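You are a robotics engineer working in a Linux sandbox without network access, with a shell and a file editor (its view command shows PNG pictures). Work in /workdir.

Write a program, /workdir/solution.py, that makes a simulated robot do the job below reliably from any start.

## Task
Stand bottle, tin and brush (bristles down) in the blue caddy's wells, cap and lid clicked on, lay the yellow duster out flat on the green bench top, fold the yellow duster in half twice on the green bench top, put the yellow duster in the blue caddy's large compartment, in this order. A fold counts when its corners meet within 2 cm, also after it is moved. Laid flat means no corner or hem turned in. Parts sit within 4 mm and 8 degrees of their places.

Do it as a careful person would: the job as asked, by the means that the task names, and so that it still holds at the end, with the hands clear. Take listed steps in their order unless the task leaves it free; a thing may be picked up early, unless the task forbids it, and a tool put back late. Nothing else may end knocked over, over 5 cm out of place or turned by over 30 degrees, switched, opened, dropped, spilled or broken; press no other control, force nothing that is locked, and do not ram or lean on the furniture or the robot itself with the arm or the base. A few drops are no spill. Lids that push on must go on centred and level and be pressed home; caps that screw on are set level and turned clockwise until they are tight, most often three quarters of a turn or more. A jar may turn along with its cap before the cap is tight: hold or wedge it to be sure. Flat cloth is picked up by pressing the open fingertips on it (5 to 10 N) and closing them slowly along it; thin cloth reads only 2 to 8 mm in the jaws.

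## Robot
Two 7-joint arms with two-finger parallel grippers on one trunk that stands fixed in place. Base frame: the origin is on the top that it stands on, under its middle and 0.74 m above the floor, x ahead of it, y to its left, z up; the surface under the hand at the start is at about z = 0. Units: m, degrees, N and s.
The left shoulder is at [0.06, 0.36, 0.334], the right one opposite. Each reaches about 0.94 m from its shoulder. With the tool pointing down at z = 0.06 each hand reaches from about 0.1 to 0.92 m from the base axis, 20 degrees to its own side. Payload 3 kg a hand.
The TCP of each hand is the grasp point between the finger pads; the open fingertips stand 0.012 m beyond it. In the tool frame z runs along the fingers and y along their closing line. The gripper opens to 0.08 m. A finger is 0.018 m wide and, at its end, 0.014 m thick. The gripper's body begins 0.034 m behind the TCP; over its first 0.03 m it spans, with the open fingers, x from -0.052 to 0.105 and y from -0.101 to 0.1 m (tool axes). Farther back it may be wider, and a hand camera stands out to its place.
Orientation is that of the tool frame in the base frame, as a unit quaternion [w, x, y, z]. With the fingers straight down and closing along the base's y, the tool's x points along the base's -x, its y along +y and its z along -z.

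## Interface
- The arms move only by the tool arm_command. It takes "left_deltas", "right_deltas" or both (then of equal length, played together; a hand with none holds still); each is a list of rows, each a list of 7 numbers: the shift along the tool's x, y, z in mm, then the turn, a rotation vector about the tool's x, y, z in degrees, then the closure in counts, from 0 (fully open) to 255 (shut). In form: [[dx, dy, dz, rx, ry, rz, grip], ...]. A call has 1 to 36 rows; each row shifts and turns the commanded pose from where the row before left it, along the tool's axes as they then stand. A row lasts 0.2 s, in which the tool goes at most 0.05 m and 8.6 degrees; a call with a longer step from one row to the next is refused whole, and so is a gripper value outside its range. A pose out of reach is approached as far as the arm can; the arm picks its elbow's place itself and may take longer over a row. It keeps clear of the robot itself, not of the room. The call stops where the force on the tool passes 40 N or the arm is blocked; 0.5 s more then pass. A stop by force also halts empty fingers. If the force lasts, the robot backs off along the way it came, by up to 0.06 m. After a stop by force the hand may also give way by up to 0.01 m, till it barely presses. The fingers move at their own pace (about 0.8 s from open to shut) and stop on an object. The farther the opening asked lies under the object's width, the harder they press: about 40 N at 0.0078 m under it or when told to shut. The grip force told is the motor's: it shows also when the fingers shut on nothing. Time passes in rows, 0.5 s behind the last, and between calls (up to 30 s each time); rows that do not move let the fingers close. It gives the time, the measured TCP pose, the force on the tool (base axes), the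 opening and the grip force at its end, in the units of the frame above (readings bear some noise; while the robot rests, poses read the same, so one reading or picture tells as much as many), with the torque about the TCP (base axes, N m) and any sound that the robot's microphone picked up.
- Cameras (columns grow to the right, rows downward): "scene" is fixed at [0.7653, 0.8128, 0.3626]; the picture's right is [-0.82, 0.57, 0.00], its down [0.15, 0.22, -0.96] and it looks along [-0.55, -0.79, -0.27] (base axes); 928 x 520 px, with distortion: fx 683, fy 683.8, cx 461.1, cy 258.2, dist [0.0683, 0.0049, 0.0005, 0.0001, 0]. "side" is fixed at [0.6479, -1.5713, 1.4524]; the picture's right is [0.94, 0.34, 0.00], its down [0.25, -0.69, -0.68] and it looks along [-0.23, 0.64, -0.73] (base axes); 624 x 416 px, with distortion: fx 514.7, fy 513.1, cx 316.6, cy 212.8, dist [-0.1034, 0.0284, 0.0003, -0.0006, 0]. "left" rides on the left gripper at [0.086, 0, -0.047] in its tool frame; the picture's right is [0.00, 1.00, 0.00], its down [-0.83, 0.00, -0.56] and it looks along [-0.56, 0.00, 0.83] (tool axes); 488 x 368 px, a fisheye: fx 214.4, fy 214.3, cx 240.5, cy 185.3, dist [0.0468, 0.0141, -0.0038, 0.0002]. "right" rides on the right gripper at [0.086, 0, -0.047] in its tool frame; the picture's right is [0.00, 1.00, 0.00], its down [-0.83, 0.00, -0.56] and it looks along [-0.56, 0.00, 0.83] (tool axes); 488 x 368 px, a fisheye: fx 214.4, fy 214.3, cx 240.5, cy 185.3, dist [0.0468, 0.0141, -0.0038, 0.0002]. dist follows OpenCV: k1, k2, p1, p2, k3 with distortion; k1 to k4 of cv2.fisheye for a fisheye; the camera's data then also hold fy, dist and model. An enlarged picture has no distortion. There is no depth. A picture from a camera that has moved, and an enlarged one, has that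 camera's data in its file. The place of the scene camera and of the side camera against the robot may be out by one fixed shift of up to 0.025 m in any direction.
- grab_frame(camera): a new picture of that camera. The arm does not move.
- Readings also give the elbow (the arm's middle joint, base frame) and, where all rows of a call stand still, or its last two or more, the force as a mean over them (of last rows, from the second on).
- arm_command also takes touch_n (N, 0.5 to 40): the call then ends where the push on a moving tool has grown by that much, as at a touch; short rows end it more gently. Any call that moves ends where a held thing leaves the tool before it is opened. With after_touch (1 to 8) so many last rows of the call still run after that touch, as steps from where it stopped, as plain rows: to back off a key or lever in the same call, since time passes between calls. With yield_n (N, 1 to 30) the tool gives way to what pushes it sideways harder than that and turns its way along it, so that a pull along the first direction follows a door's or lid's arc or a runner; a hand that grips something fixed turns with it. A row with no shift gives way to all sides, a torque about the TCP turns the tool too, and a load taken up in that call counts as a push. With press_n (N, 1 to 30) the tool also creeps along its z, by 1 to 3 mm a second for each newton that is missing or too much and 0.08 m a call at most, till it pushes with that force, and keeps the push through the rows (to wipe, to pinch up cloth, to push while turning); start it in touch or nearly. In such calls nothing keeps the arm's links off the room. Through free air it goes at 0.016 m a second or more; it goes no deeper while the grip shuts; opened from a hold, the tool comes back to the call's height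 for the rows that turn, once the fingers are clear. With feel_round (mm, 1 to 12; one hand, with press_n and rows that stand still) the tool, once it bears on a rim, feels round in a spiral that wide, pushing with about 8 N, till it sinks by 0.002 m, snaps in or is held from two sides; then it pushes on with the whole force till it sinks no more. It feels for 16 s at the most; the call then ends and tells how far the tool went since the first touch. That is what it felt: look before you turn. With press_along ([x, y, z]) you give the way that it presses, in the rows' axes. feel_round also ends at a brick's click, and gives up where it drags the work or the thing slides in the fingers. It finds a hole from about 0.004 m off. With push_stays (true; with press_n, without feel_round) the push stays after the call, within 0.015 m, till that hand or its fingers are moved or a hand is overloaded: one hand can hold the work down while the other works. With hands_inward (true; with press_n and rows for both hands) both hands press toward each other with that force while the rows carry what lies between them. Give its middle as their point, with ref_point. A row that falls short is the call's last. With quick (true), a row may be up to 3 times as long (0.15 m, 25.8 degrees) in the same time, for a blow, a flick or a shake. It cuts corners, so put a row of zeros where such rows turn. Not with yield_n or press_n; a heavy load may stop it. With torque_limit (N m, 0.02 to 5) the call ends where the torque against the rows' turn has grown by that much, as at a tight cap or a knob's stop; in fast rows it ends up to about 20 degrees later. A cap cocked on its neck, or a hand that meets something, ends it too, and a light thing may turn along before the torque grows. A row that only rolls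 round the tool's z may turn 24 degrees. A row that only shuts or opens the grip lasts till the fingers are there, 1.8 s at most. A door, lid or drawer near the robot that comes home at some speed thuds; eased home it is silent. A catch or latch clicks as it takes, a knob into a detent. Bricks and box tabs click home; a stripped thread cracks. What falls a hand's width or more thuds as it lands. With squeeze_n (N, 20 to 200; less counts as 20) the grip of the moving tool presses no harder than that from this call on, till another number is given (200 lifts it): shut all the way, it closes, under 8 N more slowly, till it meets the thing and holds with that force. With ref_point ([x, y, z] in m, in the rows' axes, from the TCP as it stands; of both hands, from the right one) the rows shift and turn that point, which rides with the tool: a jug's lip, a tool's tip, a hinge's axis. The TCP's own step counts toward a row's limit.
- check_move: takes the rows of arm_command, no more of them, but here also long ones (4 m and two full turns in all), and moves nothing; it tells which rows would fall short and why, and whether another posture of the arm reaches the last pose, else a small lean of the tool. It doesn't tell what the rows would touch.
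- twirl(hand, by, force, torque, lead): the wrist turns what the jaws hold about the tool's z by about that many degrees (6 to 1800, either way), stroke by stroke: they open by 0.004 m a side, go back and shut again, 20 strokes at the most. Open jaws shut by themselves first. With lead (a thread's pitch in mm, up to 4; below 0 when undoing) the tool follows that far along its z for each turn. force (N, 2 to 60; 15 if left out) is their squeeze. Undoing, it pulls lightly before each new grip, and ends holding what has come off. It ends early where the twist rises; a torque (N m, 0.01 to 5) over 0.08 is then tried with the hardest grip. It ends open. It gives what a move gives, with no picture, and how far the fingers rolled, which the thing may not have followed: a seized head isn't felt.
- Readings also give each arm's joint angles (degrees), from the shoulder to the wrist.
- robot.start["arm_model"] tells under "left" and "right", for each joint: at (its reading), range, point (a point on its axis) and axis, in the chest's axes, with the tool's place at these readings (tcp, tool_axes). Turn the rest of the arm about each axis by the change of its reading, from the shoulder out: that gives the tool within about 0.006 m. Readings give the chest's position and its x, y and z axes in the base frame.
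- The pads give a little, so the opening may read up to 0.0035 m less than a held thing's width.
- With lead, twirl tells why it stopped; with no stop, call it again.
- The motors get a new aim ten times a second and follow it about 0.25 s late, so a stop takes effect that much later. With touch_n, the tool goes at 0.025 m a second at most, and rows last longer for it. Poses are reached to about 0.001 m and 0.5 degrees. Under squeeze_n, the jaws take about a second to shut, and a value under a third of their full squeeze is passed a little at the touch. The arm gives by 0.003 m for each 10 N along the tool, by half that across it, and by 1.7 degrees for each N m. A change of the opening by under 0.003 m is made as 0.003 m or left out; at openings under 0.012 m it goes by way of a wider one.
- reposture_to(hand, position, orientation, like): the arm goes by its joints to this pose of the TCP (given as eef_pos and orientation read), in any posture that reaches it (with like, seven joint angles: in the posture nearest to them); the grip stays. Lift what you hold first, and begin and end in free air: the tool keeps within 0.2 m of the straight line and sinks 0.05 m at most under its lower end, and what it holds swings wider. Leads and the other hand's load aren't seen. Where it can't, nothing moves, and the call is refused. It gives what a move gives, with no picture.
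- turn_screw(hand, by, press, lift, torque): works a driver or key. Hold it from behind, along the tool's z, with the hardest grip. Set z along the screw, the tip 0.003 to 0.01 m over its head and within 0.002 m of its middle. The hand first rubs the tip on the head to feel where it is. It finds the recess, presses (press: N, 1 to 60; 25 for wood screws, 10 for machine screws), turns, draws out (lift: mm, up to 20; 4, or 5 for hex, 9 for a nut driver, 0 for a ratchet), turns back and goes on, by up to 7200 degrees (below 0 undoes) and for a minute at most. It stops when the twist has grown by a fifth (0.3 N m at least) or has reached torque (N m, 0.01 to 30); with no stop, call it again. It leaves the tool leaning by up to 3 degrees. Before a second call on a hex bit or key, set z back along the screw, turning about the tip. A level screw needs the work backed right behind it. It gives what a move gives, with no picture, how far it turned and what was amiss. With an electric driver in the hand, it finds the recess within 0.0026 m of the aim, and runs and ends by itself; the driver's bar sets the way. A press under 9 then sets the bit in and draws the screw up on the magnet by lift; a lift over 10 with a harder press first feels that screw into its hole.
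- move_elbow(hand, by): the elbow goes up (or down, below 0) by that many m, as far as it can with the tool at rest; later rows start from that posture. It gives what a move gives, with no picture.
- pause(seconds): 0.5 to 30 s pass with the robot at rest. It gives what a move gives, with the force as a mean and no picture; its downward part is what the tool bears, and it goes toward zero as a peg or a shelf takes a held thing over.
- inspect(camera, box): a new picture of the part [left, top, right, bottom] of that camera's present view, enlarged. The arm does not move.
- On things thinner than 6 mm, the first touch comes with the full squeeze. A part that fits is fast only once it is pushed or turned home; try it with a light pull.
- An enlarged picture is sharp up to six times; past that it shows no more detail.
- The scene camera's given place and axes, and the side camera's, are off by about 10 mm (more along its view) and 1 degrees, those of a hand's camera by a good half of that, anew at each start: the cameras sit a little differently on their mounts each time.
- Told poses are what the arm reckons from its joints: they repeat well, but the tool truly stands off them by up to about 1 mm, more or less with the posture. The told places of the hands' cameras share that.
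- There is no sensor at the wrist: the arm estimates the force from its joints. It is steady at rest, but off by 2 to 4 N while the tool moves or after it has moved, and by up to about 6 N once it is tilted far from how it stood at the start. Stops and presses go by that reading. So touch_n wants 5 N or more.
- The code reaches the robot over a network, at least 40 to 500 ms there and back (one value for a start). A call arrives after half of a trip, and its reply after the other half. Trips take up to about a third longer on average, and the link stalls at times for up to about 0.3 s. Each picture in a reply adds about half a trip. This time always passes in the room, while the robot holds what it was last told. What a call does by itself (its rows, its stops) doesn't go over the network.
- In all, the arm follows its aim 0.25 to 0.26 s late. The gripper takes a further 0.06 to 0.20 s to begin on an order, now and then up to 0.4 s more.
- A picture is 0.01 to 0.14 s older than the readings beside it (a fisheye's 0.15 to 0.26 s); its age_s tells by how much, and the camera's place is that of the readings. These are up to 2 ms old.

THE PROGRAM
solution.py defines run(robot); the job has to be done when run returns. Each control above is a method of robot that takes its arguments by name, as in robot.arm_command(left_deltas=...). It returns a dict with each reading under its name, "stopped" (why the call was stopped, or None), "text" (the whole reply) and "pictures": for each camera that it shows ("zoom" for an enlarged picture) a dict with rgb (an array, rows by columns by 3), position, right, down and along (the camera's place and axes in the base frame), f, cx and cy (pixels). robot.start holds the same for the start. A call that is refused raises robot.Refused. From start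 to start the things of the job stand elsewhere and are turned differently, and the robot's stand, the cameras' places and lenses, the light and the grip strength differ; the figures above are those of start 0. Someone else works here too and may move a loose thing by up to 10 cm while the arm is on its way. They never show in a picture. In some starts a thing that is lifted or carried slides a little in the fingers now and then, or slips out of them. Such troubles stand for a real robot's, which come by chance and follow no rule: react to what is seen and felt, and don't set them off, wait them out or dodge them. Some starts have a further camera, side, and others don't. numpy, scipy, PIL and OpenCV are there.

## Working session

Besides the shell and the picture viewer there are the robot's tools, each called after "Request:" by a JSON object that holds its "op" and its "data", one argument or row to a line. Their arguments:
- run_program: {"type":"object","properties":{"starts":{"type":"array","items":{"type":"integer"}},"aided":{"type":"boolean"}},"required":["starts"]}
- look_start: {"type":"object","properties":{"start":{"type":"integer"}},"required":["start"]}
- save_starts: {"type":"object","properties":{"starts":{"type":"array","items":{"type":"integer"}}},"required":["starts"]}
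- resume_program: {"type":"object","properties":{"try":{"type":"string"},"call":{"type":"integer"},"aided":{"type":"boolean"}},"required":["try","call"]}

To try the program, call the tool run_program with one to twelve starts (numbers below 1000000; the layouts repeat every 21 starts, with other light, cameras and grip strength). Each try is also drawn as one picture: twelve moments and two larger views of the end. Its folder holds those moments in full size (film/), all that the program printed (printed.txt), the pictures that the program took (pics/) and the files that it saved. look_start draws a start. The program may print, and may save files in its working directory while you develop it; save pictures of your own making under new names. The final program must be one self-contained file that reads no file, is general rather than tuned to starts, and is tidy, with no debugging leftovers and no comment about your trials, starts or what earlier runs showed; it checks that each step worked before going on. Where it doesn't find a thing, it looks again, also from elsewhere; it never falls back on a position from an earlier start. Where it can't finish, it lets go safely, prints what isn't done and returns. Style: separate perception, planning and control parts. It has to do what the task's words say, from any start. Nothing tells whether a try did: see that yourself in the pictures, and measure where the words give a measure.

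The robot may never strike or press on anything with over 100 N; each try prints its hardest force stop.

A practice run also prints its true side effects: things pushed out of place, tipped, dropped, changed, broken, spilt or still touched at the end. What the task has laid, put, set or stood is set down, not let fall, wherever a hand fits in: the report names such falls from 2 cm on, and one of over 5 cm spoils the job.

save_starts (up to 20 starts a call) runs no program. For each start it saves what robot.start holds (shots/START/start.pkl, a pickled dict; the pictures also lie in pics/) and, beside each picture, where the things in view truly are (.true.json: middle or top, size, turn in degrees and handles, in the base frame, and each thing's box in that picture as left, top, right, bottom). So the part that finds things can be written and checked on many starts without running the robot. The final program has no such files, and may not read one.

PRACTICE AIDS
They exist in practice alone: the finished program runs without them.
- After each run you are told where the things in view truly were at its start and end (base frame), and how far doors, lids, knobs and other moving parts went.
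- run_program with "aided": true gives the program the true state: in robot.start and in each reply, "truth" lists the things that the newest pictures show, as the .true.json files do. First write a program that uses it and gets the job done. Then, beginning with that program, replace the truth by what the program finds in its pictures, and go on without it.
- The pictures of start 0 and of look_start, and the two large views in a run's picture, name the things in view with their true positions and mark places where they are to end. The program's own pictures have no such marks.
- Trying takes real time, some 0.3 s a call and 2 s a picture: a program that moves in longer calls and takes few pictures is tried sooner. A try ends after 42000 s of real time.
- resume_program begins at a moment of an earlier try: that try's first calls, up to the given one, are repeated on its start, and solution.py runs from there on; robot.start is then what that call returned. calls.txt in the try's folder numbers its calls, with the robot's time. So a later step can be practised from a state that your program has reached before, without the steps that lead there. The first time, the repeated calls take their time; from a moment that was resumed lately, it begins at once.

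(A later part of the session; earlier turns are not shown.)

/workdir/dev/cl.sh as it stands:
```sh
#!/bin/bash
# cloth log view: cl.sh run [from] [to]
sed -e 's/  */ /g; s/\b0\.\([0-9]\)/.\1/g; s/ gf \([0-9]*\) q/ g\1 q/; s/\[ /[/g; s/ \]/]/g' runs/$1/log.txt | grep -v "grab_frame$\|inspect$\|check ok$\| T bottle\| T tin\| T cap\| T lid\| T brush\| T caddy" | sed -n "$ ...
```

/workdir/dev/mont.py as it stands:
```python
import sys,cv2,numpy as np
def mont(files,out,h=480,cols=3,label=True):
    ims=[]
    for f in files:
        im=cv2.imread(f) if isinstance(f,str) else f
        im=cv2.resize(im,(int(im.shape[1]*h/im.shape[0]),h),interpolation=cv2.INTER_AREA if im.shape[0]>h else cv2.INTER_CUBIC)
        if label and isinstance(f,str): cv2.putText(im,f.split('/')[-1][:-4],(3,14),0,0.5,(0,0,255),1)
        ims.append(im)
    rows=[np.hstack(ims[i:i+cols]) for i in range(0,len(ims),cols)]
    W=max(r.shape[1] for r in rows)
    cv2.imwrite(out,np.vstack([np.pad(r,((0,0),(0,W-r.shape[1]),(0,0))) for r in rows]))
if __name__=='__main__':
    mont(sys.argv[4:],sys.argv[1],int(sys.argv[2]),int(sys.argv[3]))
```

```bash
cd /workdir; cat src/f_fold.py; cat src/d_control.py
```

```text
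class Folder:
    """Lays the duster out, folds it twice and puts it in the caddy."""
    ASIDE = Pose(0.10, 0.54, 0.22, -35)

    def __init__(self, station):
        self.station, self.arms, self.eye, self.scene = station, station.arms, station.eye, station.scene
        self.lays = plan_lays(self.scene.caddy)
        self.outline = None

    # ---- looking

    def stand_back(self, near):
        """Takes the left hand aside and the right hand's camera over a point, with both elbows up."""
        poses = {'left': self.ASIDE, 'right': self.eye.over(*near, 0.40, min(135, self.scene.easy_yaw(np.append(near, 0))))}
        paths = {}
        for hand, pose in poses.items():
            here = self.arms.pose(hand)
            paths[hand] = [here if here.z > 0.1 else here.shifted(*-0.03 * heading(here.yaw)).but(z=0.12), pose]
        arrived = self.arms.move(paths, FAST, rest=2)
        for hand, pose in poses.items():
            if not (arrived and self.arms.elbow_is_up(hand)):
                self.arms.swing_out(hand, pose, 10)

    def look(self, z=0.002, near=None):
        """Sights the duster from above.  Returns the four sides that fit it best."""
        near = self.lays.spot if near is None else near
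        for attempt in range(3):
            self.stand_back(near)
            pictures = chain([self.eye.look()], self.station.lookouts())
            self.outline = next((outline for outline in (duster_outline(picture, z) for picture in pictures)
                                 if outline is not None), None)
            if self.outline is None:
                break
            middle = middle_of(self.outline)
            if length(middle - near) < 0.10 or attempt == 2:
                radius = length(self.outline - middle).max() + 0.015
                close = duster_outline(self.eye.zoom(np.append(middle, z), radius), z)
                self.outline = self.outline if close is None else close
                return fit_quad(self.outline)
            near = middle
        raise Stuck('the duster was not found')

    # ---- the moves that the steps are made of

    def approach(self, grips):
        """The hands' paths to just above their grips, each coming from its own side."""
        return {hand: [grip.shifted(*-0.05 * heading(grip.yaw)).but(z=0.14), grip.but(z=0.06)]
                for hand, grip in grips.items()}

    def reach(self, grips):
        """Brings the hands over their grips; False if they can't get there or the duster has moved."""
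        return (self.arms.move(self.approach(grips), FAST, rest=1)
                and not duster_is_gone(self.eye.look(), self.outline))

    def take(self, grips, force=7):
        return self.arms.move(grips, GENTLE) and self.arms.pinch(list(grips), force)

    def let_go(self, hands):
        """Opens the jaws a little and draws the hands back along their fingers."""
        poses = {hand: self.arms.pose(hand).but(gap=0.034) for hand in hands}
        self.arms.move({hand: [pose, pose.shifted(*-0.045 * pose.axes[:, 2])] for hand, pose in poses.items()}, GENTLE)
        return False

    def lay_down(self, hands, spacing, lay):
        """Hangs the held cloth, lays it along the bench and lets go.  False if it slipped on the way."""
        up, down = laying_paths(self.scene, {hand: self.arms.pose(hand) for hand in hands}, spacing, lay)
        rising, sinking = (BRISK, STEADY) if lay.profile is WHOLE else (STEADY, GENTLE)
        whole = self.arms.move(up, rising, rest=2) and self.arms.move(down, sinking)
        if not whole:
            self.set_down(hands)
        whole = whole and self.arms.hold_cloth(hands)
        self.let_go(hands)
        return whole

    def set_down(self, hands):
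        """Lowers whatever the hands still hold, drawing it out across the middle of the work space."""
        poses = {hand: self.arms.pose(hand) for hand in hands}
        middle, spot = np.mean([pose.point for pose in poses.values()], axis=0), self.lays.spot
        shift = spot + (0, min(0.4 * middle[2], 0.12) * np.sign(spot[1] - middle[1])) - middle[:2]
        self.arms.move({hand: pose.shifted(*shift).but(z=0.03) for hand, pose in poses.items()}, STEADY)

    def slide(self, strokes):
        """Presses shut fingertips on the cloth and shifts each by its stroke."""
        paths = self.approach({hand: tip for hand, (tip, _) in strokes.items()})
        if self.arms.move(paths, FAST, rest=1):
            for hand, (tip, stroke) in strokes.items():
                drawn = [tip.shifted(*share * stroke, -0.0042) for share in (0, 0, 0.25, 0.5, 0.75, 1, 1)]
                paths[hand] = [tip.shifted(dz=0.003), *drawn, drawn[-1].but(z=0.04)]
            self.arms.move(paths, STEADY)

    # ---- the steps

    def spread(self, lay):
        """Hangs the duster by two corners and lays it down."""
        for grips, spacing in spreading_grips(self.scene, self.outline):
            if self.arms.can_move({hand: path + [grips[hand]] for hand, path in self.approach(grips).items()}):
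                if self.reach(grips) and self.take(grips):
                    return self.lay_down(list(grips), spacing, lay)
                return self.let_go(list(grips))
        return False

    def lay_out(self):
        """Spreads the duster till it lies flat and square.  Returns its sides."""
        spreads, strokes = 0, 0
        for _ in range(16):
            quad = self.look()
            if is_flat(quad) and (abs(skew(quad)) < 0.007 or strokes > 3):
                return quad
            if is_flat(quad):
                self.slide(squaring_strokes(self.scene, quad))
            elif is_spread(quad) and spreads > 1 and strokes == 0:
                self.slide(smoothing_strokes(self.scene, quad, self.lays.spreads[(spreads - 1) % 2].way))
            else:
                spreads += self.spread(self.lays.spreads[spreads % 2])
                strokes = -1
            strokes += 1
        raise Stuck('the duster could not be laid flat')

    def fold_once(self, quad):
        grips = crease_grips(self.scene, quad, self.lays.first_fold.way)
        if self.reach(grips) and self.take(grips):
            return self.lay_down(HANDS, None, self.lays.first_fold)
        return self.let_go(HANDS)

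    def fold_again(self, quad):
        """The pinch at the first crease comes first and is lifted, so that both layers rise into the other."""
        grips = crease_grips(self.scene, quad, 0, (0.017, 0.021), 0.07, 0.005)
        if (self.reach(grips) and self.take({'left': grips['left']}, 10)
                and self.arms.move({'left': self.arms.pose('left').shifted(dz=0.02)}, GENTLE)
                and self.take({'right': grips['right']}, 10)):
            return self.lay_down(HANDS, None, self.lays.second_fold)
        return self.let_go(HANDS)

    def shift_bundle(self, quad, lay):
        grips = bundle_grip(self.scene, quad)
        if self.reach(grips) and self.take(grips):
            return self.lay_down(['right'], 0.0, lay)
        return self.let_go(['right'])


# ======================================================================================
# Control
# ======================================================================================

ROW_TIME = 0.2
Pace = namedtuple('Pace', 'speed spin quick')        # m/s, degrees/s, whether rows are quick ones
FAST, BRISK = Pace(0.40, 90, True), Pace(0.23, 41, False)
STEADY, GENTLE, SLOW = Pace(0.14, 41, False), Pace(0.10, 30, False), Pace(0.025, 10, False)


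class Arms:
    """Moves the hands through lists of poses and keeps the newest readings."""

    def __init__(self, robot):
        self.robot = robot
        self.state = robot.start
        self.model = robot.start['arm_model']
        self.chest = np.array(robot.start['chest position'])
        self.aim = {hand: Pose(0, 0, 0, 45, gap=self.gap(hand)) for hand in HANDS}
        self.sounds = ''

    def gap(self, hand):
        return self.state[hand + '_finger_gap']

    def force(self, hand):
        return TO_BENCH @ self.state[hand + '_contact_force']

    def shoulder(self, hand):
        return TO_BENCH @ (self.chest + self.model[hand]['point'][0])

    def elbow_is_up(self, hand):
        return self.state[hand + '_elbow'][2] > 0.58

    def pose(self, hand):
        w, x, y, z = self.state[hand + '_orientation']
        axes = TO_BENCH @ Rotation.from_quat([x, y, z, w]).as_matrix() @ FINGERS_DOWN
        yaw, roll, pitch = Rotation.from_matrix(axes).as_euler('ZXY', degrees=True)
        aim = self.aim[hand]
        return Pose(*TO_BENCH @ self.state[hand + '_eef_pos'], wrap(yaw, aim.yaw), pitch, -roll, aim.gap)

    def rows(self, paths, pace):
        """Rows that lead each hand through its poses, the hands reaching them together."""
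        paths = {hand: np.array([self.pose(hand), *(path if isinstance(path, list) else [path])])
                 for hand, path in paths.items()}
        spans = np.array([np.diff(path, axis=0) for path in paths.values()])
        times = np.maximum(length(spans[..., :3]) / pace.speed, np.abs(spans[..., 3:6]).sum(axis=-1) / pace.spin)
        counts = np.maximum(np.ceil(times.max(axis=0) / ROW_TIME - 1e-6), 1).astype(int)
        rows = {hand: [] for hand in paths}
        for hand, path in paths.items():
            for start, end, count in zip(path, path[1:], counts):
                poses = [Pose(*values) for values in np.linspace(start, end, count + 1)]
                for a, b in zip(poses, poses[1:]):
                    shift = 1000 * (b.point - a.point) @ a.axes
                    spin = Rotation.from_matrix(a.axes.T @ b.axes).as_rotvec(degrees=True)
                    rows[hand].append(np.round([*shift, *spin, 255 * np.clip(1 - end[6] / 0.08, 0, 1)], 4).tolist())
        return rows

    def play(self, rows, **options):
        """Plays rows; False if they were cut short."""
        for first in range(0, len(next(iter(rows.values()))), 36):
            self.note(self.robot.arm_command(**{hand + '_deltas': rows[hand][first:first + 36] for hand in rows},
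                                             **options))
            if self.state['stopped'] or any('out of reach' in key for key in self.state):
                return False
        return True

    def note(self, reply):
        self.state = reply
        self.sounds += str(reply.get('heard', ''))

    def move(self, paths, pace=BRISK, rest=0, **options):
        """Leads hands through poses and lets them rest for so many rows; False if stopped."""
        rows = self.rows(paths, pace)
        for hand, path in paths.items():
            rows[hand] += [[0, 0, 0, 0, 0, 0, rows[hand][-1][6]]] * rest
            self.aim[hand] = path[-1] if isinstance(path, list) else path
        return self.play(rows, **(dict(quick=True) if pace.quick else {}), **options)

    def can_move(self, paths):
        rows = self.rows(paths, Pace(0.5, 100, True))
        reply = self.robot.check_move(**{hand + '_deltas': rows[hand][:36] for hand in rows})
        return 'fall short' not in reply['text']

    def grip(self, hand, gap):
        self.move({hand: self.pose(hand).but(gap=gap)})

    def press(self, hand, force, rows, **options):
        """Presses straight down, however the hand leans."""
        pose = self.pose(hand)
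        return self.move({hand: pose}, rest=rows - 1, press_n=force, press_along=(-UP @ pose.axes).tolist(), **options)

    def pinch(self, hands, force):
        """Presses the open fingertips on cloth and closes them along it.  False if a hand got nothing."""
        paths = {}
        for hand in hands:
            pose = self.pose(hand)
            gaps = np.linspace(pose.gap, 0.015, int(max(self.aim[hand].gap for hand in hands) / 0.01) + 1)
            paths[hand] = [pose] * 3 + [pose.but(gap=gap).shifted(0.0003 * (i % 2)) for i, gap in enumerate(gaps)][1:]
        return (self.move(paths, press_n=force)
                and self.move({hand: self.pose(hand).but(gap=0.0).shifted(dz=0.001) for hand in hands})
                and self.hold_cloth(hands))

    def hold_cloth(self, hands):
        return all(self.gap(hand) > 0.0008 for hand in hands)

    def swing(self, hand, pose, joints):
        """Goes to a pose by the joints, into the posture nearest to the given one."""
        x, y, z, w = Rotation.from_matrix(TO_BENCH.T @ pose.axes).as_quat()
        try:
            self.note(self.robot.reposture_to(hand=hand, position=(pose.point @ TO_BENCH).tolist(),
                                              orientation=[w, x, y, z], like=[float(q) for q in joints]))
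        except self.robot.Refused:
            return False
        self.aim[hand] = pose.but(gap=self.aim[hand].gap)
        return not self.state['stopped']

    def swing_out(self, hand, pose, elbow=30):
        """Goes to a pose with the elbow swung outward, away from the post between the arms."""
        side = 1 if hand == 'right' else -1
        toward = bearing(pose.point - self.shoulder(hand))
        wrist = side * (toward - pose.yaw) + 0.4 * elbow
        return self.swing(hand, pose, [side * (toward - 45) - elbow, 20, elbow, 130, -0.7 * elbow, 40, wrist])


class Eye:
    """The right hand's camera."""

    def __init__(self, robot, arms):
        self.robot, self.arms = robot, arms
        self.mount, self.cast = np.zeros(6), np.zeros(2)
        self.lens = Picture(robot.start['pictures']['right'], self.mount)
        pose = arms.pose('right')
        self.offset, self.attitude = (self.lens.origin - pose.point) @ pose.axes, pose.axes.T @ self.lens.axes

    def over(self, u, v, z, yaw, pitch=20.0):
        """The hand's pose that puts the camera at a point."""
        return Pose(*(np.array([u, v, z]) - Pose(0, 0, 0, yaw, pitch).axes @ self.offset), yaw, pitch)

    def look(self):
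        return Picture(self.robot.grab_frame(camera='right')['pictures']['right'], self.mount, self.cast)

    def zoom(self, point, radius):
        """An enlarged picture of a ball about a point."""
        pose = self.arms.pose('right')
        self.lens.told_origin, self.lens.told_axes = pose.point + pose.axes @ self.offset, pose.axes @ self.attitude
        self.lens.remount(self.mount)
        size = np.array(self.lens.rgb.shape[1::-1])
        half = np.clip(np.arctan(radius / length(point - self.lens.origin)) * self.lens.focal[0], 30, 150)
        middle = np.clip(self.lens.project(np.array(point)), half, size - half)
        box = [int(x) for x in (*(middle - half), *(middle + half))]
        return Picture(self.robot.inspect(camera='right', box=box)['pictures']['zoom'], self.mount, self.cast)
```

```bash
cd /workdir; cat src/a_common.py; cat src/c_plan.py
```

```text
"""Packs the panel-care kit into its caddy, then lays out, folds and stows the duster.

Everything is reckoned in the bench frame: the base frame turned so that u runs along the
bench and v across it.  Lengths are in metres, angles in degrees.
"""
from collections import namedtuple
from itertools import chain, combinations, islice, product

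import cv2
import numpy as np
from scipy.spatial import cKDTree
from scipy.spatial.transform import Rotation


# ======================================================================================
# Geometry and the shapes of things
# ======================================================================================

def turn(axes, *angles):
    """Rotation matrix of successive turns about the moving axes."""
    return Rotation.from_euler(axes, angles if len(angles) > 1 else angles[0], degrees=True).as_matrix()


def heading(angle):
    return np.array([np.cos(np.radians(angle)), np.sin(np.radians(angle))])


def bearing(vector):
    return float(np.degrees(np.arctan2(vector[1], vector[0])))


def wrap(angle, about=0.0, period=360.0):
    """The equivalent of an angle that is nearest to another."""
    return about + (angle - about + period / 2) % period - period / 2


def length(vector):
    return np.linalg.norm(vector, axis=-1)


def unit(vector):
    return vector / np.maximum(length(vector)[..., None], 1e-12)


def left_of(vector):
    """A level vector turned a quarter anticlockwise."""
    return vector @ [[0, 1], [-1, 0]]


def ring(radius, z, count=96):
    return np.column_stack([radius * heading(np.arange(count) * 360 / count).T, np.full(count, z)])


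def corners(half_u, half_v, z):
    return np.array([[half_u, half_v, z], [-half_u, half_v, z], [-half_u, -half_v, z], [half_u, -half_v, z]])


def lathe(*profile):
    """Points of a round body, from (radius, height) pairs."""
    return np.vstack([ring(radius, z) for radius, z in profile])


UP = np.array([0.0, 0.0, 1.0])
TO_BENCH = turn('Z', 45)
BENCH = (-0.29, 0.89, -0.34, 0.44)          # u and v limits of the bench top
HANDS = ('left', 'right')
FINGERS_DOWN = np.diag([-1.0, 1.0, -1.0])


def on_bench(point, margin=0.0):
    return BENCH[0] + margin < point[0] < BENCH[1] - margin and BENCH[2] + margin < point[1] < BENCH[3] - margin


class Pose(namedtuple('Pose', 'u v z yaw pitch roll gap', defaults=(0.0, 0.0, 0.08))):
    """A hand's pose.  At yaw 0 its camera is on the -u side and its jaws close along v;
    a positive pitch points the fingers toward the camera's side."""

    @property
    def point(self):
        return np.array(self[:3])

    @property
    def axes(self):
        return turn('Z', self.yaw) @ FINGERS_DOWN @ turn('XY', self.roll, self.pitch)

    def but(self, **changes):
        return self._replace(**changes)

    def shifted(self, du=0.0, dv=0.0, dz=0.0):
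        return self.but(u=self.u + du, v=self.v + dv, z=self.z + dz)


class Place(namedtuple('Place', 'u v z yaw tilt roll', defaults=(0.0, 0.0, 0.0))):
    """Where a thing's own frame is: its foot's middle, and how it is turned."""

    @property
    def point(self):
        return np.array(self[:3])

    @property
    def axes(self):
        return turn('ZYX', self.yaw, self.tilt, self.roll)

    def carry(self, points):
        return self.point + np.asarray(points) @ self.axes.T

    @property
    def upright(self):
        return self.tilt == 0 and self.roll == 0


CADDY_HALF, CADDY_FLOOR, CADDY_RIM = (0.110, 0.145), 0.004, 0.023
COMPARTMENT = (0.0, 0.040)                  # middle of the large compartment, in the caddy
BOARD_TOP = 0.008
DUSTER_SIDE = 0.296

# colour: the colour that a part is known by;  patch: points of the surface of that colour
# hull: points of the whole part;  width: across the jaws;  grip: height of the grasp point
# well: its place in the caddy;  seat: height of its foot there;  mouth: height where it enters
# host: the part that it clicks on to
Part = namedtuple('Part', 'colour patch hull width height grip well seat mouth host', defaults=(None,))

CAP_HULL = lathe((0.0125, 0.0), (0.0125, 0.0225))
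LID_HULL = lathe((0.025, 0.0), (0.025, 0.0125))
BRUSH_BACK = np.vstack([corners(0.0335, 0.0095, 0.017), corners(0.035, 0.009, 0.019), corners(0.033, 0.011, 0.019),
                        corners(0.035, 0.009, 0.031), corners(0.033, 0.011, 0.031), corners(0.032, 0.008, 0.034)])
PARTS = {
    'bottle': Part('teal', lathe((0.0169, 0.0295), (0.0169, 0.0552)),
                   lathe((0.017, 0.0), (0.017, 0.063), (0.0095, 0.079), (0.005, 0.086)),
                   0.034, 0.086, 0.052, (0.074, -0.103), CADDY_FLOOR, 0.026),
    'tin': Part('cream', ring(0.0205, 0.0338), lathe((0.024, 0.0), (0.024, 0.034)),
                0.048, 0.034, 0.036, (0.012, -0.103), CADDY_FLOOR, 0.018),
    'brush': Part('wood', BRUSH_BACK, np.vstack([BRUSH_BACK, corners(0.032, 0.009, 0.0)]),
                  0.022, 0.034, 0.034, (-0.062, -0.103), CADDY_FLOOR, 0.020),
    'cap': Part('teal', CAP_HULL, CAP_HULL, 0.026, 0.023, 0.0165, (0.074, -0.103), 0.0725, 0.090, 'bottle'),
    'lid': Part('red', LID_HULL, LID_HULL, 0.050, 0.013, 0.0160, (0.012, -0.103), 0.030, 0.038, 'tin'),
}


def seat_of(name, caddy):
    """The place where a part is to end."""
    return Place(*caddy.carry([*PARTS[name].well, PARTS[name].seat]), caddy.yaw)


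def in_caddy(point, caddy, margin=0.0):
    return (np.abs((point - caddy.point) @ caddy.axes)[:2] < np.add(CADDY_HALF, margin)).all()


# ======================================================================================
# Planning
# ======================================================================================

def underside(x, y, z, step=0.006):
    """Points that fill a level rectangle."""
    xs, ys = (np.linspace(*span, int((span[1] - span[0]) / step) + 2) for span in (x, y))
    return np.array([(a, b, z) for a in xs for b in ys])


HAND_BODY = np.vstack([underside((-0.026, 0.026), (-0.101, 0.101), -0.036),
                       underside((-0.033, 0.033), (-0.101, 0.101), -0.075, 0.02),
                       underside((-0.052, -0.026), (-0.02, 0.02), -0.034),
                       underside((-0.052, -0.05), (-0.02, 0.02), -0.07),
                       underside((0.072, 0.105), (-0.014, 0.014), -0.036),
                       underside((-0.05, 0.05), (-0.05, 0.05), -0.13, 0.025)])
FINGER = np.vstack([underside((-0.009, 0.009), (0.0, 0.014), 0.012), underside((-0.011, 0.011), (0.014, 0.026), -0.02)])


def hand_points(pose):
    finger = FINGER + [0, pose.gap / 2, 0]
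    return pose.point + np.vstack([HAND_BODY, finger, finger * [1, -1, 1]]) @ pose.axes.T


class Relief:
    """A height map of the things on the bench, each grown sideways by a margin."""
    CELL = 0.002
    CORNER = np.array([BENCH[0] - 0.2, BENCH[2] - 0.2])

    def __init__(self, solids, margin):
        self.heights = np.zeros((600, 800), np.float32)
        levels = [(z, points[points[:, 2] > z - 0.002]) for points in solids for z in np.unique(points[:, 2].round(3))]
        for z, points in sorted(levels, key=lambda level: level[0]):
            outline = cv2.convexHull(self.cells(points).astype(np.int32))
            cv2.fillConvexPoly(self.heights, outline, float(z))
            cv2.polylines(self.heights, [outline], True, float(z), int(2 * margin / self.CELL) + 1)

    def cells(self, points):
        return np.clip(np.round((points[:, :2] - self.CORNER) / self.CELL).astype(int), 0, (799, 599))

    def room(self, points):
        """By how much points could sink before one of them meets something."""
        column, row = self.cells(points).T
        return (points[:, 2] - self.heights[row, column]).min()


class Scene:
    """What was last seen on the bench."""

    def __init__(self, shoulders):
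        self.shoulders, self.shoulder = shoulders, shoulders['right']
        self.columns = [(point[:2], 0.07) for point in shoulders.values()] + [(np.zeros(2), 0.05)]
        self.caddy, self.duster, self.parts = None, None, {}

    def relief(self, margin, without=None):
        solids = [place.carry(PARTS[name].hull) for name, place in self.parts.items() if name != without]
        solids += [self.caddy.carry(corners(*CADDY_HALF, CADDY_RIM))]
        solids += [] if self.duster is None else [self.duster]
        return Relief(solids, margin)

    def camera_is_clear(self, pose):
        """Whether the hand's camera keeps off the arms' bases and the post between them."""
        camera = (pose.point + pose.axes @ (0.09, 0, -0.05))[:2]
        return all(length(camera - middle) > radius + 0.02 for middle, radius in self.columns)

    def crowding(self, point, hand):
        """By how much a hand is too near to the robot's own parts, or to the bench's edge."""
        gaps = [length(hand[::4, :2] - middle).min() - radius - 0.015 for middle, radius in self.columns]
        gaps += [length((point - self.shoulder)[:2]) - 0.31, 0.0 if on_bench(point, 0.05) else -0.05]
        return -sum(min(gap, 0.0) for gap in gaps)

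    def easy_yaw(self, point):
        """The middle of the right hand's range of yaw at a point."""
        return wrap(bearing(point - self.shoulder), 60) + 45


Hold = namedtuple('Hold', 'shift axes')     # a held part's frame in the hand's


def hold_of(pose, place):
    return Hold((place.point - pose.point) @ pose.axes, pose.axes.T @ place.axes)


def held_points(name, hold, pose):
    return pose.point + (hold.shift + PARTS[name].hull @ hold.axes.T) @ pose.axes.T


def grasps(name, scene):
    """Poses that take a standing part without touching its neighbours, the easiest first."""
    part, place = PARTS[name], scene.parts[name]
    relief, easy = scene.relief(0.003, name), scene.easy_yaw(place.point)
    yaws = [easy + turn_by for turn_by in (0, -25, 25, -55, 55, -85, 85, -115, -150)]
    if name == 'brush':
        yaws = sorted((wrap(place.yaw + flip, easy) for flip in (0, 180)), key=lambda yaw: abs(yaw - easy))
    for yaw in yaws:
        for pitch in (-15, -21, 0):
            pose = Pose(place.u, place.v, place.z + part.grip, yaw, pitch, 0, part.width + 0.016)
            if relief.room(hand_points(pose)) > 0.0 and scene.camera_is_clear(pose):
                yield pose


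def settings(name, scene, grasp, target):
    """Poses that stand a part, taken at `grasp`, at a target; those with the least turning first."""
    part, easy = PARTS[name], scene.easy_yaw(target.point)
    if name == 'brush':
        yaws = [wrap(grasp.yaw - scene.parts[name].yaw + target.yaw + flip, easy) for flip in (0, 180)]
    else:
        yaws = [grasp.yaw] + [wrap(target.yaw + yaw, easy) for yaw in range(0, 360, 15)]
    poses = [grasp.but(u=target.u, v=target.v, z=target.z + part.grip, yaw=yaw, gap=part.width + 0.012)
             for yaw in yaws if abs(yaw - easy) < 140]
    relief = scene.relief(0.006, name)
    return sorted(poses, key=lambda pose: abs(pose.yaw - grasp.yaw)
                  - 1e5 * min(0.0, relief.room(hand_points(pose)[:len(HAND_BODY)]) - 0.009))


def carry_route(name, scene, hold, start, end):
    """The route that carries a part lowest over the bench while the arm keeps well off the robot."""
    relief = scene.relief(0.012, name)
    side = np.cross(UP, unit((end.point - start.point) * [1, 1, 0]))
    share = np.linspace(0, 1, int(length(end.point - start.point) / 0.03) + 4)
    swerves = np.linspace(-0.18, 0.18, 25)
    bends = 6 * (swerves[:, None] - swerves) ** 2 + (np.abs(swerves[:, None] - swerves) > 0.035)
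    totals, stations, choices = np.where(np.abs(swerves) < 1e-6, 0.0, 1e3), [], []
    for done in share:
        pose = start.but(u=0.0, v=0.0, z=0.0, yaw=np.interp(done, (0.2, 0.95), (start.yaw, end.yaw)), gap=0.0)
        hand = hand_points(pose.but(gap=PARTS[name].width))
        load = np.vstack([hand, held_points(name, hold, pose)])
        points = (start.point + done * (end.point - start.point) + np.outer(swerves, side)) * [1, 1, 0]
        needs = np.array([0.014 - relief.room(load + point) for point in points])
        costs = needs + [4 * scene.crowding(point, hand + point) for point in points]
        stations.append([pose.but(u=u, v=v, z=z) for (u, v, _), z in zip(points, needs)])
        choices.append((totals + bends).argmin(axis=1))
        totals = costs + ((totals + bends).min(axis=1) if done else totals)
    lane, route = len(swerves) // 2, []
    for station, choice in zip(stations[::-1], choices[::-1]):
        route.insert(0, station[lane])
        lane = choice[lane]
    needs = np.array([pose.z for pose in route])
    needs[[0, -1]] = np.maximum(needs[[0, -1]], (start.z, end.z))
    apart = np.abs(np.arange(len(needs))[:, None] - np.arange(len(needs)))
    heights = (needs - 0.015 * np.maximum(apart - 1, 0)).max(axis=1)
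    return [pose.but(z=z) for pose, z in zip(route, heights)] + [end.but(gap=0.0)]


def free_spots(scene, near, name):
    """Bare spots of the bench with room for the hand all round, the nearest first."""
    relief = scene.relief(0.004, name)
    spots = [np.array([u, v, 0.0]) for u in np.arange(0.1, 0.8, 0.03) for v in np.arange(-0.05, 0.38, 0.03)]
    free = [spot for spot in spots if length((spot - scene.shoulder)[:2]) > 0.33
            and relief.room(spot + lathe((0.02, 0.001), (0.06, 0.001), (0.09, 0.03), (0.125, 0.03))) > 0]
    return sorted(free, key=lambda spot: length(spot - near))


# ---- the duster

# A way to lay held cloth down.  end: where the hands' middle ends;  way: the bearing that they lead it along
# profile: from the hang on, how far short of the end they are, and how high;  lean: how far the fingers point back
Lay = namedtuple('Lay', 'end way profile lean')

WHOLE = ((0.29, 0.33), (0.28, 0.285), (0.235, 0.225), (0.10, 0.08), (0.037, 0.025), (0.0, 0.0165))
HALVED = ((0.19, 0.175), (0.18, 0.14), (0.13, 0.105), (0.03, 0.035), (0.0, 0.027))
QUARTERED = ((0.17, 0.17), (0.16, 0.13), (0.11, 0.09), (0.03, 0.046), (0.0, 0.040))
OVER_WALL = ((0.17, 0.185), (0.15, 0.15), (0.10, 0.125), (0.02, 0.055), (0.0, 0.044))
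Lays = namedtuple('Lays', 'spot spreads first_fold second_fold stowing')
TOWARD_LEFT = heading(135)


def plan_lays(caddy):
    """Where the duster is laid at each step: on clear bench beside the caddy, in both hands' reach."""
    spot = np.array([np.clip(caddy.carry(corners(*CADDY_HALF, 0))[:, 0].min() - 0.19, 0.24, 0.32), 0.26])
    inside = caddy.carry([COMPARTMENT[0] + 0.062, COMPARTMENT[1] - 0.002, 0])[:2]
    return Lays(spot, (Lay(spot + (0, 0.135), 90, WHOLE, 0), Lay(spot - (0, 0.13), -90, WHOLE, 0)),
                Lay(spot + (0, 0.125), 90, HALVED, 25), Lay(spot + (0.03, 0.07), 45, QUARTERED, 35),
                Lay(inside, caddy.yaw, OVER_WALL, 38))


def tip_drop(pitch):
    """How far the fingertips reach below the grasp point."""
    return 0.012 * np.cos(np.radians(pitch)) + 0.009 * abs(np.sin(np.radians(pitch)))


def wrist_bend(pose, shoulder):
    """About how far the wrist is bent at a pose on the bench.  A straight wrist misreads forces."""
    away, lean = (pose.point - shoulder)[:2], np.degrees(pose.axes[:2, 2])
    return np.hypot(max(112 * (length(away) - 0.35) - 1.4 * lean @ unit(away), 0), lean @ left_of(unit(away)))


def hands_are_clear(poses):
    return len(poses) < 2 or cKDTree(hand_points(poses['left'])).query(hand_points(poses['right']))[0].min() > 0.010


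def share_out(scene, *poses, hands=('right', 'left')):
    """Gives each pose to the hand on its side, leaning so that the wrists are bent and the hands
    keep apart, with the fingertips just off the cloth.  None if the hands would meet."""
    leans = []
    for hand, pose in zip(hands, sorted(poses, key=lambda pose: pose.point[:2] @ TOWARD_LEFT)):
        yaw = wrap(pose.yaw, 135 if hand == 'right' else -45)
        options = [pose.but(z=pose.z + tip_drop(pitch), yaw=yaw, pitch=pitch) for pitch in (0, 5, -5, 10, -10, 15, -15)]
        leans.append([(abs(option.pitch - 1) + 4 * max(0, 15 - wrist_bend(option, scene.shoulders[hand])), option)
                      for option in options])
    choices = sorted(product(*leans), key=lambda choice: sum(cost for cost, _ in choice))
    return next(filter(hands_are_clear, (dict(zip(hands, [pose for _, pose in choice])) for choice in choices)), None)


def pinch_at(point, facing, gap, z=0.004):
    """A pinch whose jaws close across the direction that the back of the hand faces."""
    return Pose(point[0], point[1], z, bearing(facing), 0.0, 0.0, gap)


def tip_pinch(tip, toward, inset):
    """A square corner is taken by the hem that leads toward the other hand, a narrow tip across its width."""
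    if tip.angle < 75:
        inward = unit(tip.legs.sum(axis=0))
        return pinch_at(tip.point + 0.015 * inward, inward, 0.06)
    hem, other = sorted(tip.legs, key=lambda leg: -leg @ toward)
    hem = unit(toward) if inset > 0.02 else hem
    inward = left_of(hem) * np.sign(left_of(hem) @ other)
    return pinch_at(tip.point + inset * hem + 0.012 * inward, hem, 0.05)


def spreading_grips(scene, outline):
    """Pinches to hang the duster from, each with the spacing for the hang: first the two ends of a
    straight hem, then two tips that stick out of the heap, and last any one part that sticks out."""
    middle, options = middle_of(outline), []
    for a, b in combinations(find_tips(outline), 2):
        span = b.point - a.point
        in_line = min((a.legs @ unit(span)).max(), -(b.legs @ unit(span)).min()) > 0.95
        flaw = abs(a.angle - 90) + abs(b.angle - 90)
        if in_line and flaw < 30 and 0.85 < length(span) / DUSTER_SIDE < 1.05:
            options.append((flaw + 0.4 * abs(wrap(bearing(span), 0, 180)), a, b, 0.04, None))
        elif 0.1 < length(span) < 1.05 * DUSTER_SIDE:
            cost = sum(500 - 1000 * length(tip.point - middle) + 2 * max(0, tip.angle - 92) for tip in (a, b))
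            options.append((cost, a, b, 0.013, 0.25))
    for _, a, b, inset, spacing in sorted(options, key=lambda option: option[0]):
        grips = share_out(scene, tip_pinch(a, b.point - a.point, inset), tip_pinch(b, a.point - b.point, inset))
        if grips:
            yield grips, spacing
    for point in (outline[np.argmax(length(outline - middle))], outline[np.argmax(outline[:, 0])]):
        inward = unit(middle - point)
        yield share_out(scene, pinch_at(point + 0.02 * inward, inward, 0.06)), 0.0


def is_spread(quad):
    """Whether the duster lies open, though a hem may stand up or a corner be turned in."""
    return quad.sides.min() > 0.88 * DUSTER_SIDE and quad.dent < 0.03


def is_flat(quad):
    return quad.sides.min() > 0.967 * DUSTER_SIDE and quad.dent < 0.007


def skew(quad):
    """By how much the first diagonal is longer than the second."""
    return length(quad.corners[2] - quad.corners[0]) - length(quad.corners[3] - quad.corners[1])


def corner_strokes(scene, quad, strokes):
    """For each hand, where its shut fingertips rest on one of the given corners, and that corner's stroke."""
    plan = {}
    for corner, stroke in strokes.items():
        outward = unit(quad.corners[corner] - quad.corners[corner - 2])
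        hand, facing = ('left', (1, 0)) if outward[0] < 0 else ('right', (-1, 0))
        tip = pinch_at(quad.corners[corner] - 0.035 * outward, facing, 0.0)
        plan[hand] = share_out(scene, tip, hands=[hand])[hand], stroke
    return plan


def smoothing_strokes(scene, quad, way):
    """Strokes that draw the duster away from the hem that it was led by, so that this hem lies down."""
    trailing = np.argsort(quad.corners @ heading(way))[:2]
    return corner_strokes(scene, quad, {corner: -0.035 * heading(way) for corner in trailing})


def squaring_strokes(scene, quad):
    """Strokes that stretch the shorter diagonal."""
    stretch = 0.001 + 0.45 * abs(skew(quad))
    return corner_strokes(scene, quad, {corner: stretch * unit(quad.corners[corner] - quad.corners[corner - 2])
                                        for corner in ((1, 3) if skew(quad) > 0 else (0, 2))})


def crease_grips(scene, quad, way):
    """Pinches at the middles of two opposite hems, which hang the duster folded in half.  The half that
    is laid underneath takes the longer way round the fold, so they are shifted toward the other half."""
    a, b = (np.mean(side_toward(quad, way + side), axis=0) - 0.0045 * heading(way) for side in (-90, 90))
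    along = unit(b - a)
    return share_out(scene, pinch_at(a + 0.021 * along, along, 0.04), pinch_at(b - 0.021 * along, -along, 0.04))


def strip_grips(scene, outline, hems, shift):
    """Pinches that halve the once folded duster, square to the side where its hems lie.  The half that
    is laid underneath takes the longer way round the fold, so they are shifted toward the other half."""
    along = unit(hems[1] - hems[0])
    inward = left_of(along)
    spread = (outline - hems[0])[(outline - hems[0]) @ inward < 0.025] @ along
    near, far = crossing(outline, hems[0] + ((spread.min() + spread.max()) / 2 - shift) * along, inward)
    return share_out(scene, pinch_at(near + 0.017 * inward, inward, 0.066, 0.005),
                     pinch_at(far - 0.014 * inward, -inward, 0.066, 0.005))


def bundle_grip(scene, outline, crease):
    """A pinch whose one finger rests on the twice folded duster while the other stands beside its crease."""
    along = unit(crease[1] - crease[0])
    edge, _ = crossing(outline, crease[0] + 0.06 * along, left_of(along))
    return share_out(scene, pinch_at(edge + 0.012 * left_of(along), along, 0.05, 0.009))


def laying_paths(scene, held, spacing, lay):
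    """The hands' paths up to the hang, and from there down to where the cloth lies."""
    across = wrap(lay.way + 90, 135, 180)
    points = np.array([held[hand].point[:2] for hand in held])
    span = held['left'].point - held['right'].point if len(held) == 2 else np.zeros(2)
    before = np.array([*points.mean(axis=0), wrap(bearing(span), 135), length(span[:2])])
    after = np.array([*(lay.end - lay.profile[0][0] * heading(lay.way)), across,
                      before[3] + 0.003 if spacing is None else spacing])
    up, down = {}, {}
    for hand, pose in held.items():
        side, yaw = (0.5, across - 180) if hand == 'left' else (-0.5, across)
        pitch, roll = pose.pitch, lay.lean * np.sin(np.radians(lay.way - yaw))
        if lay.profile is WHOLE:
            last = pinch_at(lay.end + side * after[3] * heading(across), heading(yaw), 0.0)
            pitch = share_out(scene, last, hands=[hand])[hand].pitch
        up[hand] = [pose.but(z=0.06)]
        for done in (0.25, 0.5, 0.75, 1.0):
            u, v, angle, apart = before + done * (after - before)
            up[hand].append(Pose(*(np.array([u, v]) + side * apart * heading(angle)),
                                 np.interp(done, (0, 0.5), (0.06, lay.profile[0][1])), pose.yaw + done * (yaw - pose.yaw),
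                                 *[np.interp(done, (0.25, 1), ends) for ends in ((pose.pitch, pitch), (0, roll))], 0.0))
        down[hand] = [up[hand][-1].shifted(*(lay.profile[0][0] - short) * heading(lay.way)).but(z=z)
                      for short, z in lay.profile[1:]]
    return up, down
```

```bash
cd /workdir; cat src/e_job.py; cat dev/hook.py; cat dev/see.sh; cat dev/build.sh
```

```text
# ======================================================================================
# The job
# ======================================================================================

class Stuck(Exception):
    """A step that can't be finished."""


class Station:
    """The robot at its bench: finds things and keeps track of them."""
    PARKED = Pose(-0.125, 0.75, 0.293, 0, 5), (45, -40, -70, 135, -45, 70, -45)
    LOOKOUTS = ((0.40, 0.20, 0.42, 100), (0.12, 0.20, 0.36, 150), (0.62, 0.10, 0.42, 60), (0.50, -0.10, 0.42, 20))

    def __init__(self, robot):
        self.arms = Arms(robot)
        self.eye = Eye(robot, self.arms)
        self.scene = Scene({hand: self.arms.shoulder(hand) for hand in HANDS})

    @property
    def here(self):
        return self.arms.pose('right')

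    def go(self, path, pace=BRISK, **options):
        return self.arms.move({'right': path}, pace, **options)

    def rise(self, z=0.16):
        return self.here.z > z - 0.01 or self.go(self.here.but(z=z), FAST)

    def travel(self, pose):
        """Takes the empty right hand to a pose in free air."""
        self.rise()
        path = [pose.but(z=max(pose.z, 0.16)), pose]
        return self.go(path, FAST, rest=1) or (self.arms.swing_out('right', path[0]) and self.go(pose, rest=1))

    def stage(self, point, anew=False):
        """Puts the hand short of a point, in an easy posture and with the point in the camera's view."""
        yaw = self.scene.easy_yaw(point)
        u, v = point[:2] - (0.12 if point[0] < 0.15 else 0.0) * heading(yaw)
        self.rise()
        if anew or length(self.here.point[:2] - (u, v)) > 0.2:
            self.arms.swing_out('right', Pose(u, max(v, 0.2) if u < 0.15 else v, 0.17, yaw, -15), 35)

    def lookouts(self):
        for lookout in self.LOOKOUTS:
            if self.travel(self.eye.over(*lookout)):
                yield self.eye.look()

    def get_ready(self):
        """Clears the left arm away, finds the caddy and calibrates the hand's camera on it."""
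        self.arms.swing('left', *self.PARKED)
        for overview in self.lookouts():
            self.eye.cast = overview.cast = bench_tint(overview)
            caddy = find_caddy(overview)
            if caddy is None:
                continue
            well, pictures = seat_of('tin', caddy).point + 0.016 * UP, [overview]
            for turn_by in (-90, 0, 90):
                self.travel(Pose(well[0], well[1], 0.16, self.scene.easy_yaw(well) + turn_by, -8))
                pictures += [self.eye.look(), self.eye.zoom(well, 0.11)]
            self.eye.mount, self.scene.caddy, misfit = calibrate(pictures, caddy)
            if misfit < 0.0005:
                self.scene.parts = see_parts(overview, PARTS, self.scene.caddy)
                self.note_heap(overview)
                return
        raise Stuck('the caddy was not found')

    def note_heap(self, picture):
        outline = duster_outline(picture, 0.01)
        if outline is not None:
            middle = middle_of(outline)
            self.scene.duster = np.vstack([np.insert(middle + share * (outline - middle), 2, z, axis=1)
                                           for share, z in ((1.0, 0.03), (0.7, 0.07))])

    def update_caddy(self, picture):
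        """Follows the caddy in a picture; False if it is no longer about where it was."""
        caddy = track_caddy(picture, self.scene.caddy)
        if caddy is None:
            rough = find_caddy(picture)
            caddy = rough and track_caddy(picture, rough)
        if caddy is not None:
            for name, place in self.scene.parts.items():
                if in_caddy(place.point, self.scene.caddy):
                    point = caddy.carry((place.point - self.scene.caddy.point) @ self.scene.caddy.axes)
                    self.scene.parts[name] = Place(*point, place.yaw + caddy.yaw - self.scene.caddy.yaw, *place[4:])
            self.scene.caddy = caddy
        return caddy is not None

    def see(self, name, picture):
        """Notes a part's place from a picture; False if it doesn't show."""
        seen = see_parts(picture, [name], self.scene.caddy)
        self.scene.parts.update(seen)
        return bool(seen)

    def search(self, name):
        """Looks for a part, first from where the hand is and then all over the bench."""
        if self.see(name, self.eye.look()):
            return
        for picture in self.lookouts():
            self.update_caddy(picture)
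            if self.see(name, picture):
                return
        raise Stuck(f'the {name} was not found')


class Packer:
    """Stands the parts in the caddy and clicks the cap and the lid on."""

    def __init__(self, station):
        self.station, self.arms, self.eye, self.scene = station, station.arms, station.eye, station.scene
        self.go = station.go

    def pack(self, name):
        for _ in range(6):
            if name not in self.scene.parts:
                self.station.search(name)
            grasp = self.approach(name)
            if grasp and self.pick(name, grasp) and self.seat(name, grasp) and self.is_seated(name):
                return
        raise Stuck(f'the {name} could not be put in its place')

    def hover(self, name, grasp):
        top = self.scene.parts[name].carry(PARTS[name].hull)[:, 2].max()
        return grasp.but(z=top + 0.045)

    def approach(self, name):
        """Brings the hand over a part and sights it from there.  Returns the grasp, or None."""
        for attempt in range(3):
            self.station.stage(self.scene.parts[name].point, anew=attempt == 1)
            self.station.see(name, self.eye.look())
            grasp = next((grasp for grasp in islice(grasps(name, self.scene), 6 * (attempt + 1)) if self.arms.can_move(
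                {'right': [grasp.but(z=0.15), self.hover(name, grasp), grasp]})), None)
            if grasp is None:
                continue
            hover = self.hover(name, grasp)
            self.go([hover.but(z=max(hover.z + 0.02, 0.12)), hover], rest=1)
            if not self.station.see(name, self.eye.zoom(grasp.point - 0.01 * UP, 0.07)):
                break
            place = self.scene.parts[name]
            if place.upright and length((place.point - grasp.point)[:2]) < 0.02:
                yaw = wrap(place.yaw, grasp.yaw, 180) if name == 'brush' else grasp.yaw
                return grasp.but(u=place.u, v=place.v, z=place.z + PARTS[name].grip, yaw=yaw)
        del self.scene.parts[name]
        self.station.rise()
        return None

    def holds(self, name):
        return -0.005 < self.arms.gap('right') - PARTS[name].width < 0.003

    def pick(self, name, grasp):
        shut = grasp.but(gap=0.0)
        if (self.go([grasp.but(z=self.station.here.z), grasp], STEADY)
                and self.go([shut, shut.shifted(dz=0.012)], STEADY) and self.holds(name)):
            return True
        return self.let_go(name)

    def let_go(self, name, lost=True):
        """Opens the jaws and lifts the hand clear."""
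        here = self.station.here.but(gap=min(0.08, PARTS[name].width + 0.012))
        self.go([here, here.but(z=max(here.z + 0.06, 0.16))], rest=1)
        if lost:
            self.scene.parts.pop(name, None)
        return False

    def carry(self, name, grasp, target, height):
        """Carries the held part until its foot is at a height over a target.  Returns the pose that sets it there."""
        hold = hold_of(grasp, self.scene.parts[name])
        options = settings(name, self.scene, grasp, target)[:3]
        for lift in (0.0, 0.04, 0.1):
            for setting in options:
                above = setting.shifted(dz=height - target.z)
                route = carry_route(name, self.scene, hold, self.station.here, above)
                route = [pose.shifted(dz=lift) for pose in route[:-1]] + route[-1:]
                if self.arms.can_move({'right': route + [setting]}):
                    return setting if self.go(route, STEADY, rest=1) and self.holds(name) else None
        return None

    def seat(self, name, grasp):
        """Carries the held part to its seat, puts it in and lets go."""
        part = PARTS[name]
        setting = self.carry(name, grasp, seat_of(name, self.scene.caddy), part.mouth + 0.022)
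        for nudge in (0.0, 0.0025, -0.0025):
            if setting is None or not self.holds(name):
                return self.let_go(name)
            before = seat_of(name, self.scene.caddy)
            self.station.update_caddy(self.eye.look())
            seat = seat_of(name, self.scene.caddy)
            setting = setting.but(u=seat.u, v=seat.v, yaw=setting.yaw + seat.yaw - before.yaw, gap=0.0)
            aim = setting.shifted(*nudge * heading(setting.yaw))
            self.arms.sounds = ''
            self.go([aim.but(z=self.station.here.z), aim.shifted(dz=part.mouth - part.seat + 0.008)], STEADY)
            self.go(aim.shifted(dz=-0.004), SLOW, touch_n=8)
            if part.host:
                for force in (15, 28):
                    if 'snap' not in self.arms.sounds and self.station.here.z < aim.z + 0.014:
                        self.arms.press('right', force, 5)
            if self.station.here.z < aim.z + 0.009:
                self.scene.parts[name] = seat
                self.let_go(name, lost=False)
                return True
            self.go(aim.shifted(dz=part.mouth - part.seat + 0.022), rest=1)
        return self.put_by(name, grasp)

    def put_by(self, name, grasp):
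        """Stands the held part on the bare bench, to be taken afresh."""
        spot = free_spots(self.scene, self.station.here.point, name)[0]
        setting = self.carry(name, grasp, Place(*spot, self.scene.caddy.yaw), 0.012)
        if setting:
            self.go(setting.but(gap=0.0).shifted(dz=-0.004), SLOW, touch_n=6)
        return self.let_go(name)

    def is_seated(self, name):
        self.station.update_caddy(self.eye.look())
        seat = seat_of(name, self.scene.caddy)
        del self.scene.parts[name]
        if not (self.station.see(name, self.eye.zoom(seat.point + 0.03 * UP, 0.07))
                or self.station.see(name, self.eye.look())):
            return False
        return self.scene.parts[name].upright and length(self.scene.parts[name].point - seat.point) < 0.004


# ---- development hook
import os, time, pickle, builtins, traceback
np.set_printoptions(precision=4,suppress=True,linewidth=220)
_log=None; _t0=time.time()
def log(*a):
    global _log
    if _log is None: _log=open('log.txt','w')
    _log.write(' '.join(str(x) for x in a)+'\n'); _log.flush()
TN={'bottle':'spray bottle','cap':'teal cap','tin':'polish tin','lid':'red lid','brush':'grille brush','caddy':'blue caddy','duster':'yellow duster'}
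class Spy:
    def __init__(s,r):
        s.r=r; s.Refused=r.Refused; s.start=r.start; s.n=0; s.truth={}; s.told={}; s.k=int(os.getcwd().split('start')[-1]); s.keep(r.start)
    def keep(s,o):
        for t in o.get('truth',[]): s.truth[t['name']]=t
        for n,tn in TN.items():
            t=s.truth.get(tn)
            if not t: continue
            if n=='duster': d='%s open %s %s'%(np.round(np.array(t['own_corners'])@TO_BENCH.T,3).tolist(),t.get('lies_open'),t.get('top_z'))
            else: d='%s yaw %s tilt %s'%(np.round(TO_BENCH@t['centre'],4),t['yaw'],t['tilt'])
            if s.told.get(n)!=d: log('      T',n,d); s.told[n]=d
    def at(s,n): return TO_BENCH@s.truth[TN[n]]['centre']
    def __getattr__(s,name):
        f=getattr(s.r,name)
        def call(**kw):
            try: o=f(**kw)
            except s.Refused as e: log('  REFUSED',name,str(e)[:200]); raise
            s.n+=1
            if name in('grab_frame','inspect'): log('  #%d %s'%(s.n,name))
            elif name=='check_move': log('  #%d check'%s.n,o['text'][:130].replace('\n',' ') if 'fall short' in o['text'] else 'ok')
            else:
                for h in('left','right'):
                    if h+'_deltas' in kw or kw.get('hand')==h:
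                        w,x,y,z=o[h+'_orientation']; e=Rotation.from_matrix(TO_BENCH@Rotation.from_quat([x,y,z,w]).as_matrix()@FINGERS_DOWN).as_euler('ZXY',degrees=True)[[0,2,1]]*[1,1,-1]
                        log('  #%d t%.1f w%d %s%s'%(s.n,o['t'],time.time()-_t0,'swing ' if 'hand' in kw else '',h[0]),np.round(TO_BENCH@o[h+'_eef_pos'],4),np.round(e,1),'F',np.round(TO_BENCH@o[h+'_contact_force'],0),'gap',o[h+'_finger_gap'],'gf',round(o[h+'_grasp_force']),'q',np.round(o[h+'_joint angles']).astype(int))
                if o.get('stopped'): log('     STOP',o['stopped'][:100])
                for k in o:
                    if not k.startswith(('left_','right_','chest')) and k not in('t','text','stopped','truth','pictures') and 'allow a turn' not in k and 'stop' not in k: log('     *',k[:50],':',str(o[k])[:110])
            s.keep(o)
            return o
        return call
def fmt(x):
    if isinstance(x,(float,np.floating)): return '%.4f'%x
    if isinstance(x,np.ndarray): return str(np.round(x,4)).replace('\n','') if x.size<=16 else '<%s>'%(x.shape,)
    if isinstance(x,(tuple,list)): return '('+', '.join(fmt(y) for y in x[:9])+')'
    if isinstance(x,dict): return '{'+', '.join('%s:%s'%(k,fmt(v)) for k,v in x.items())+'}'
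    if isinstance(x,(str,int,bool,np.bool_)) or x is None: return str(x)
    return '.'
def trace(owner,*names,enter=False):
    for n in names:
        f=owner[n] if isinstance(owner,dict) else getattr(owner,n)
        def g(*a,_f=f,_n=n,**k):
            if enter: log('>>',_n,fmt(a)[:200])
            r=_f(*a,**k); log('<<' if enter else '   =',_n,'' if enter else [x for x in a if isinstance(x,str)],fmt(r)[:420]); return r
        if isinstance(owner,dict): owner[n]=g
        else: setattr(owner,n,g)
#!/bin/bash
# see.sh RUN [h cols]: log + montage of zooms
cd /workdir; date; bash dev/cl.sh $1 | sed -e 's/ w[0-9]* / /' | grep -v "^>>\|^<<\| = \|T duster" | cut -c1-${W:-125}; python3 dev/mont.py my/m1.png ${2:-400} ${3:-3} $(ls runs/$1/pics/*zoom.png)
#!/bin/bash
# usage: build.sh [extra files]  -> solution.py
cd /workdir; cat src/*.py "$@" > solution.py; python3 -m py_compile solution.py && wc -l solution.py
```

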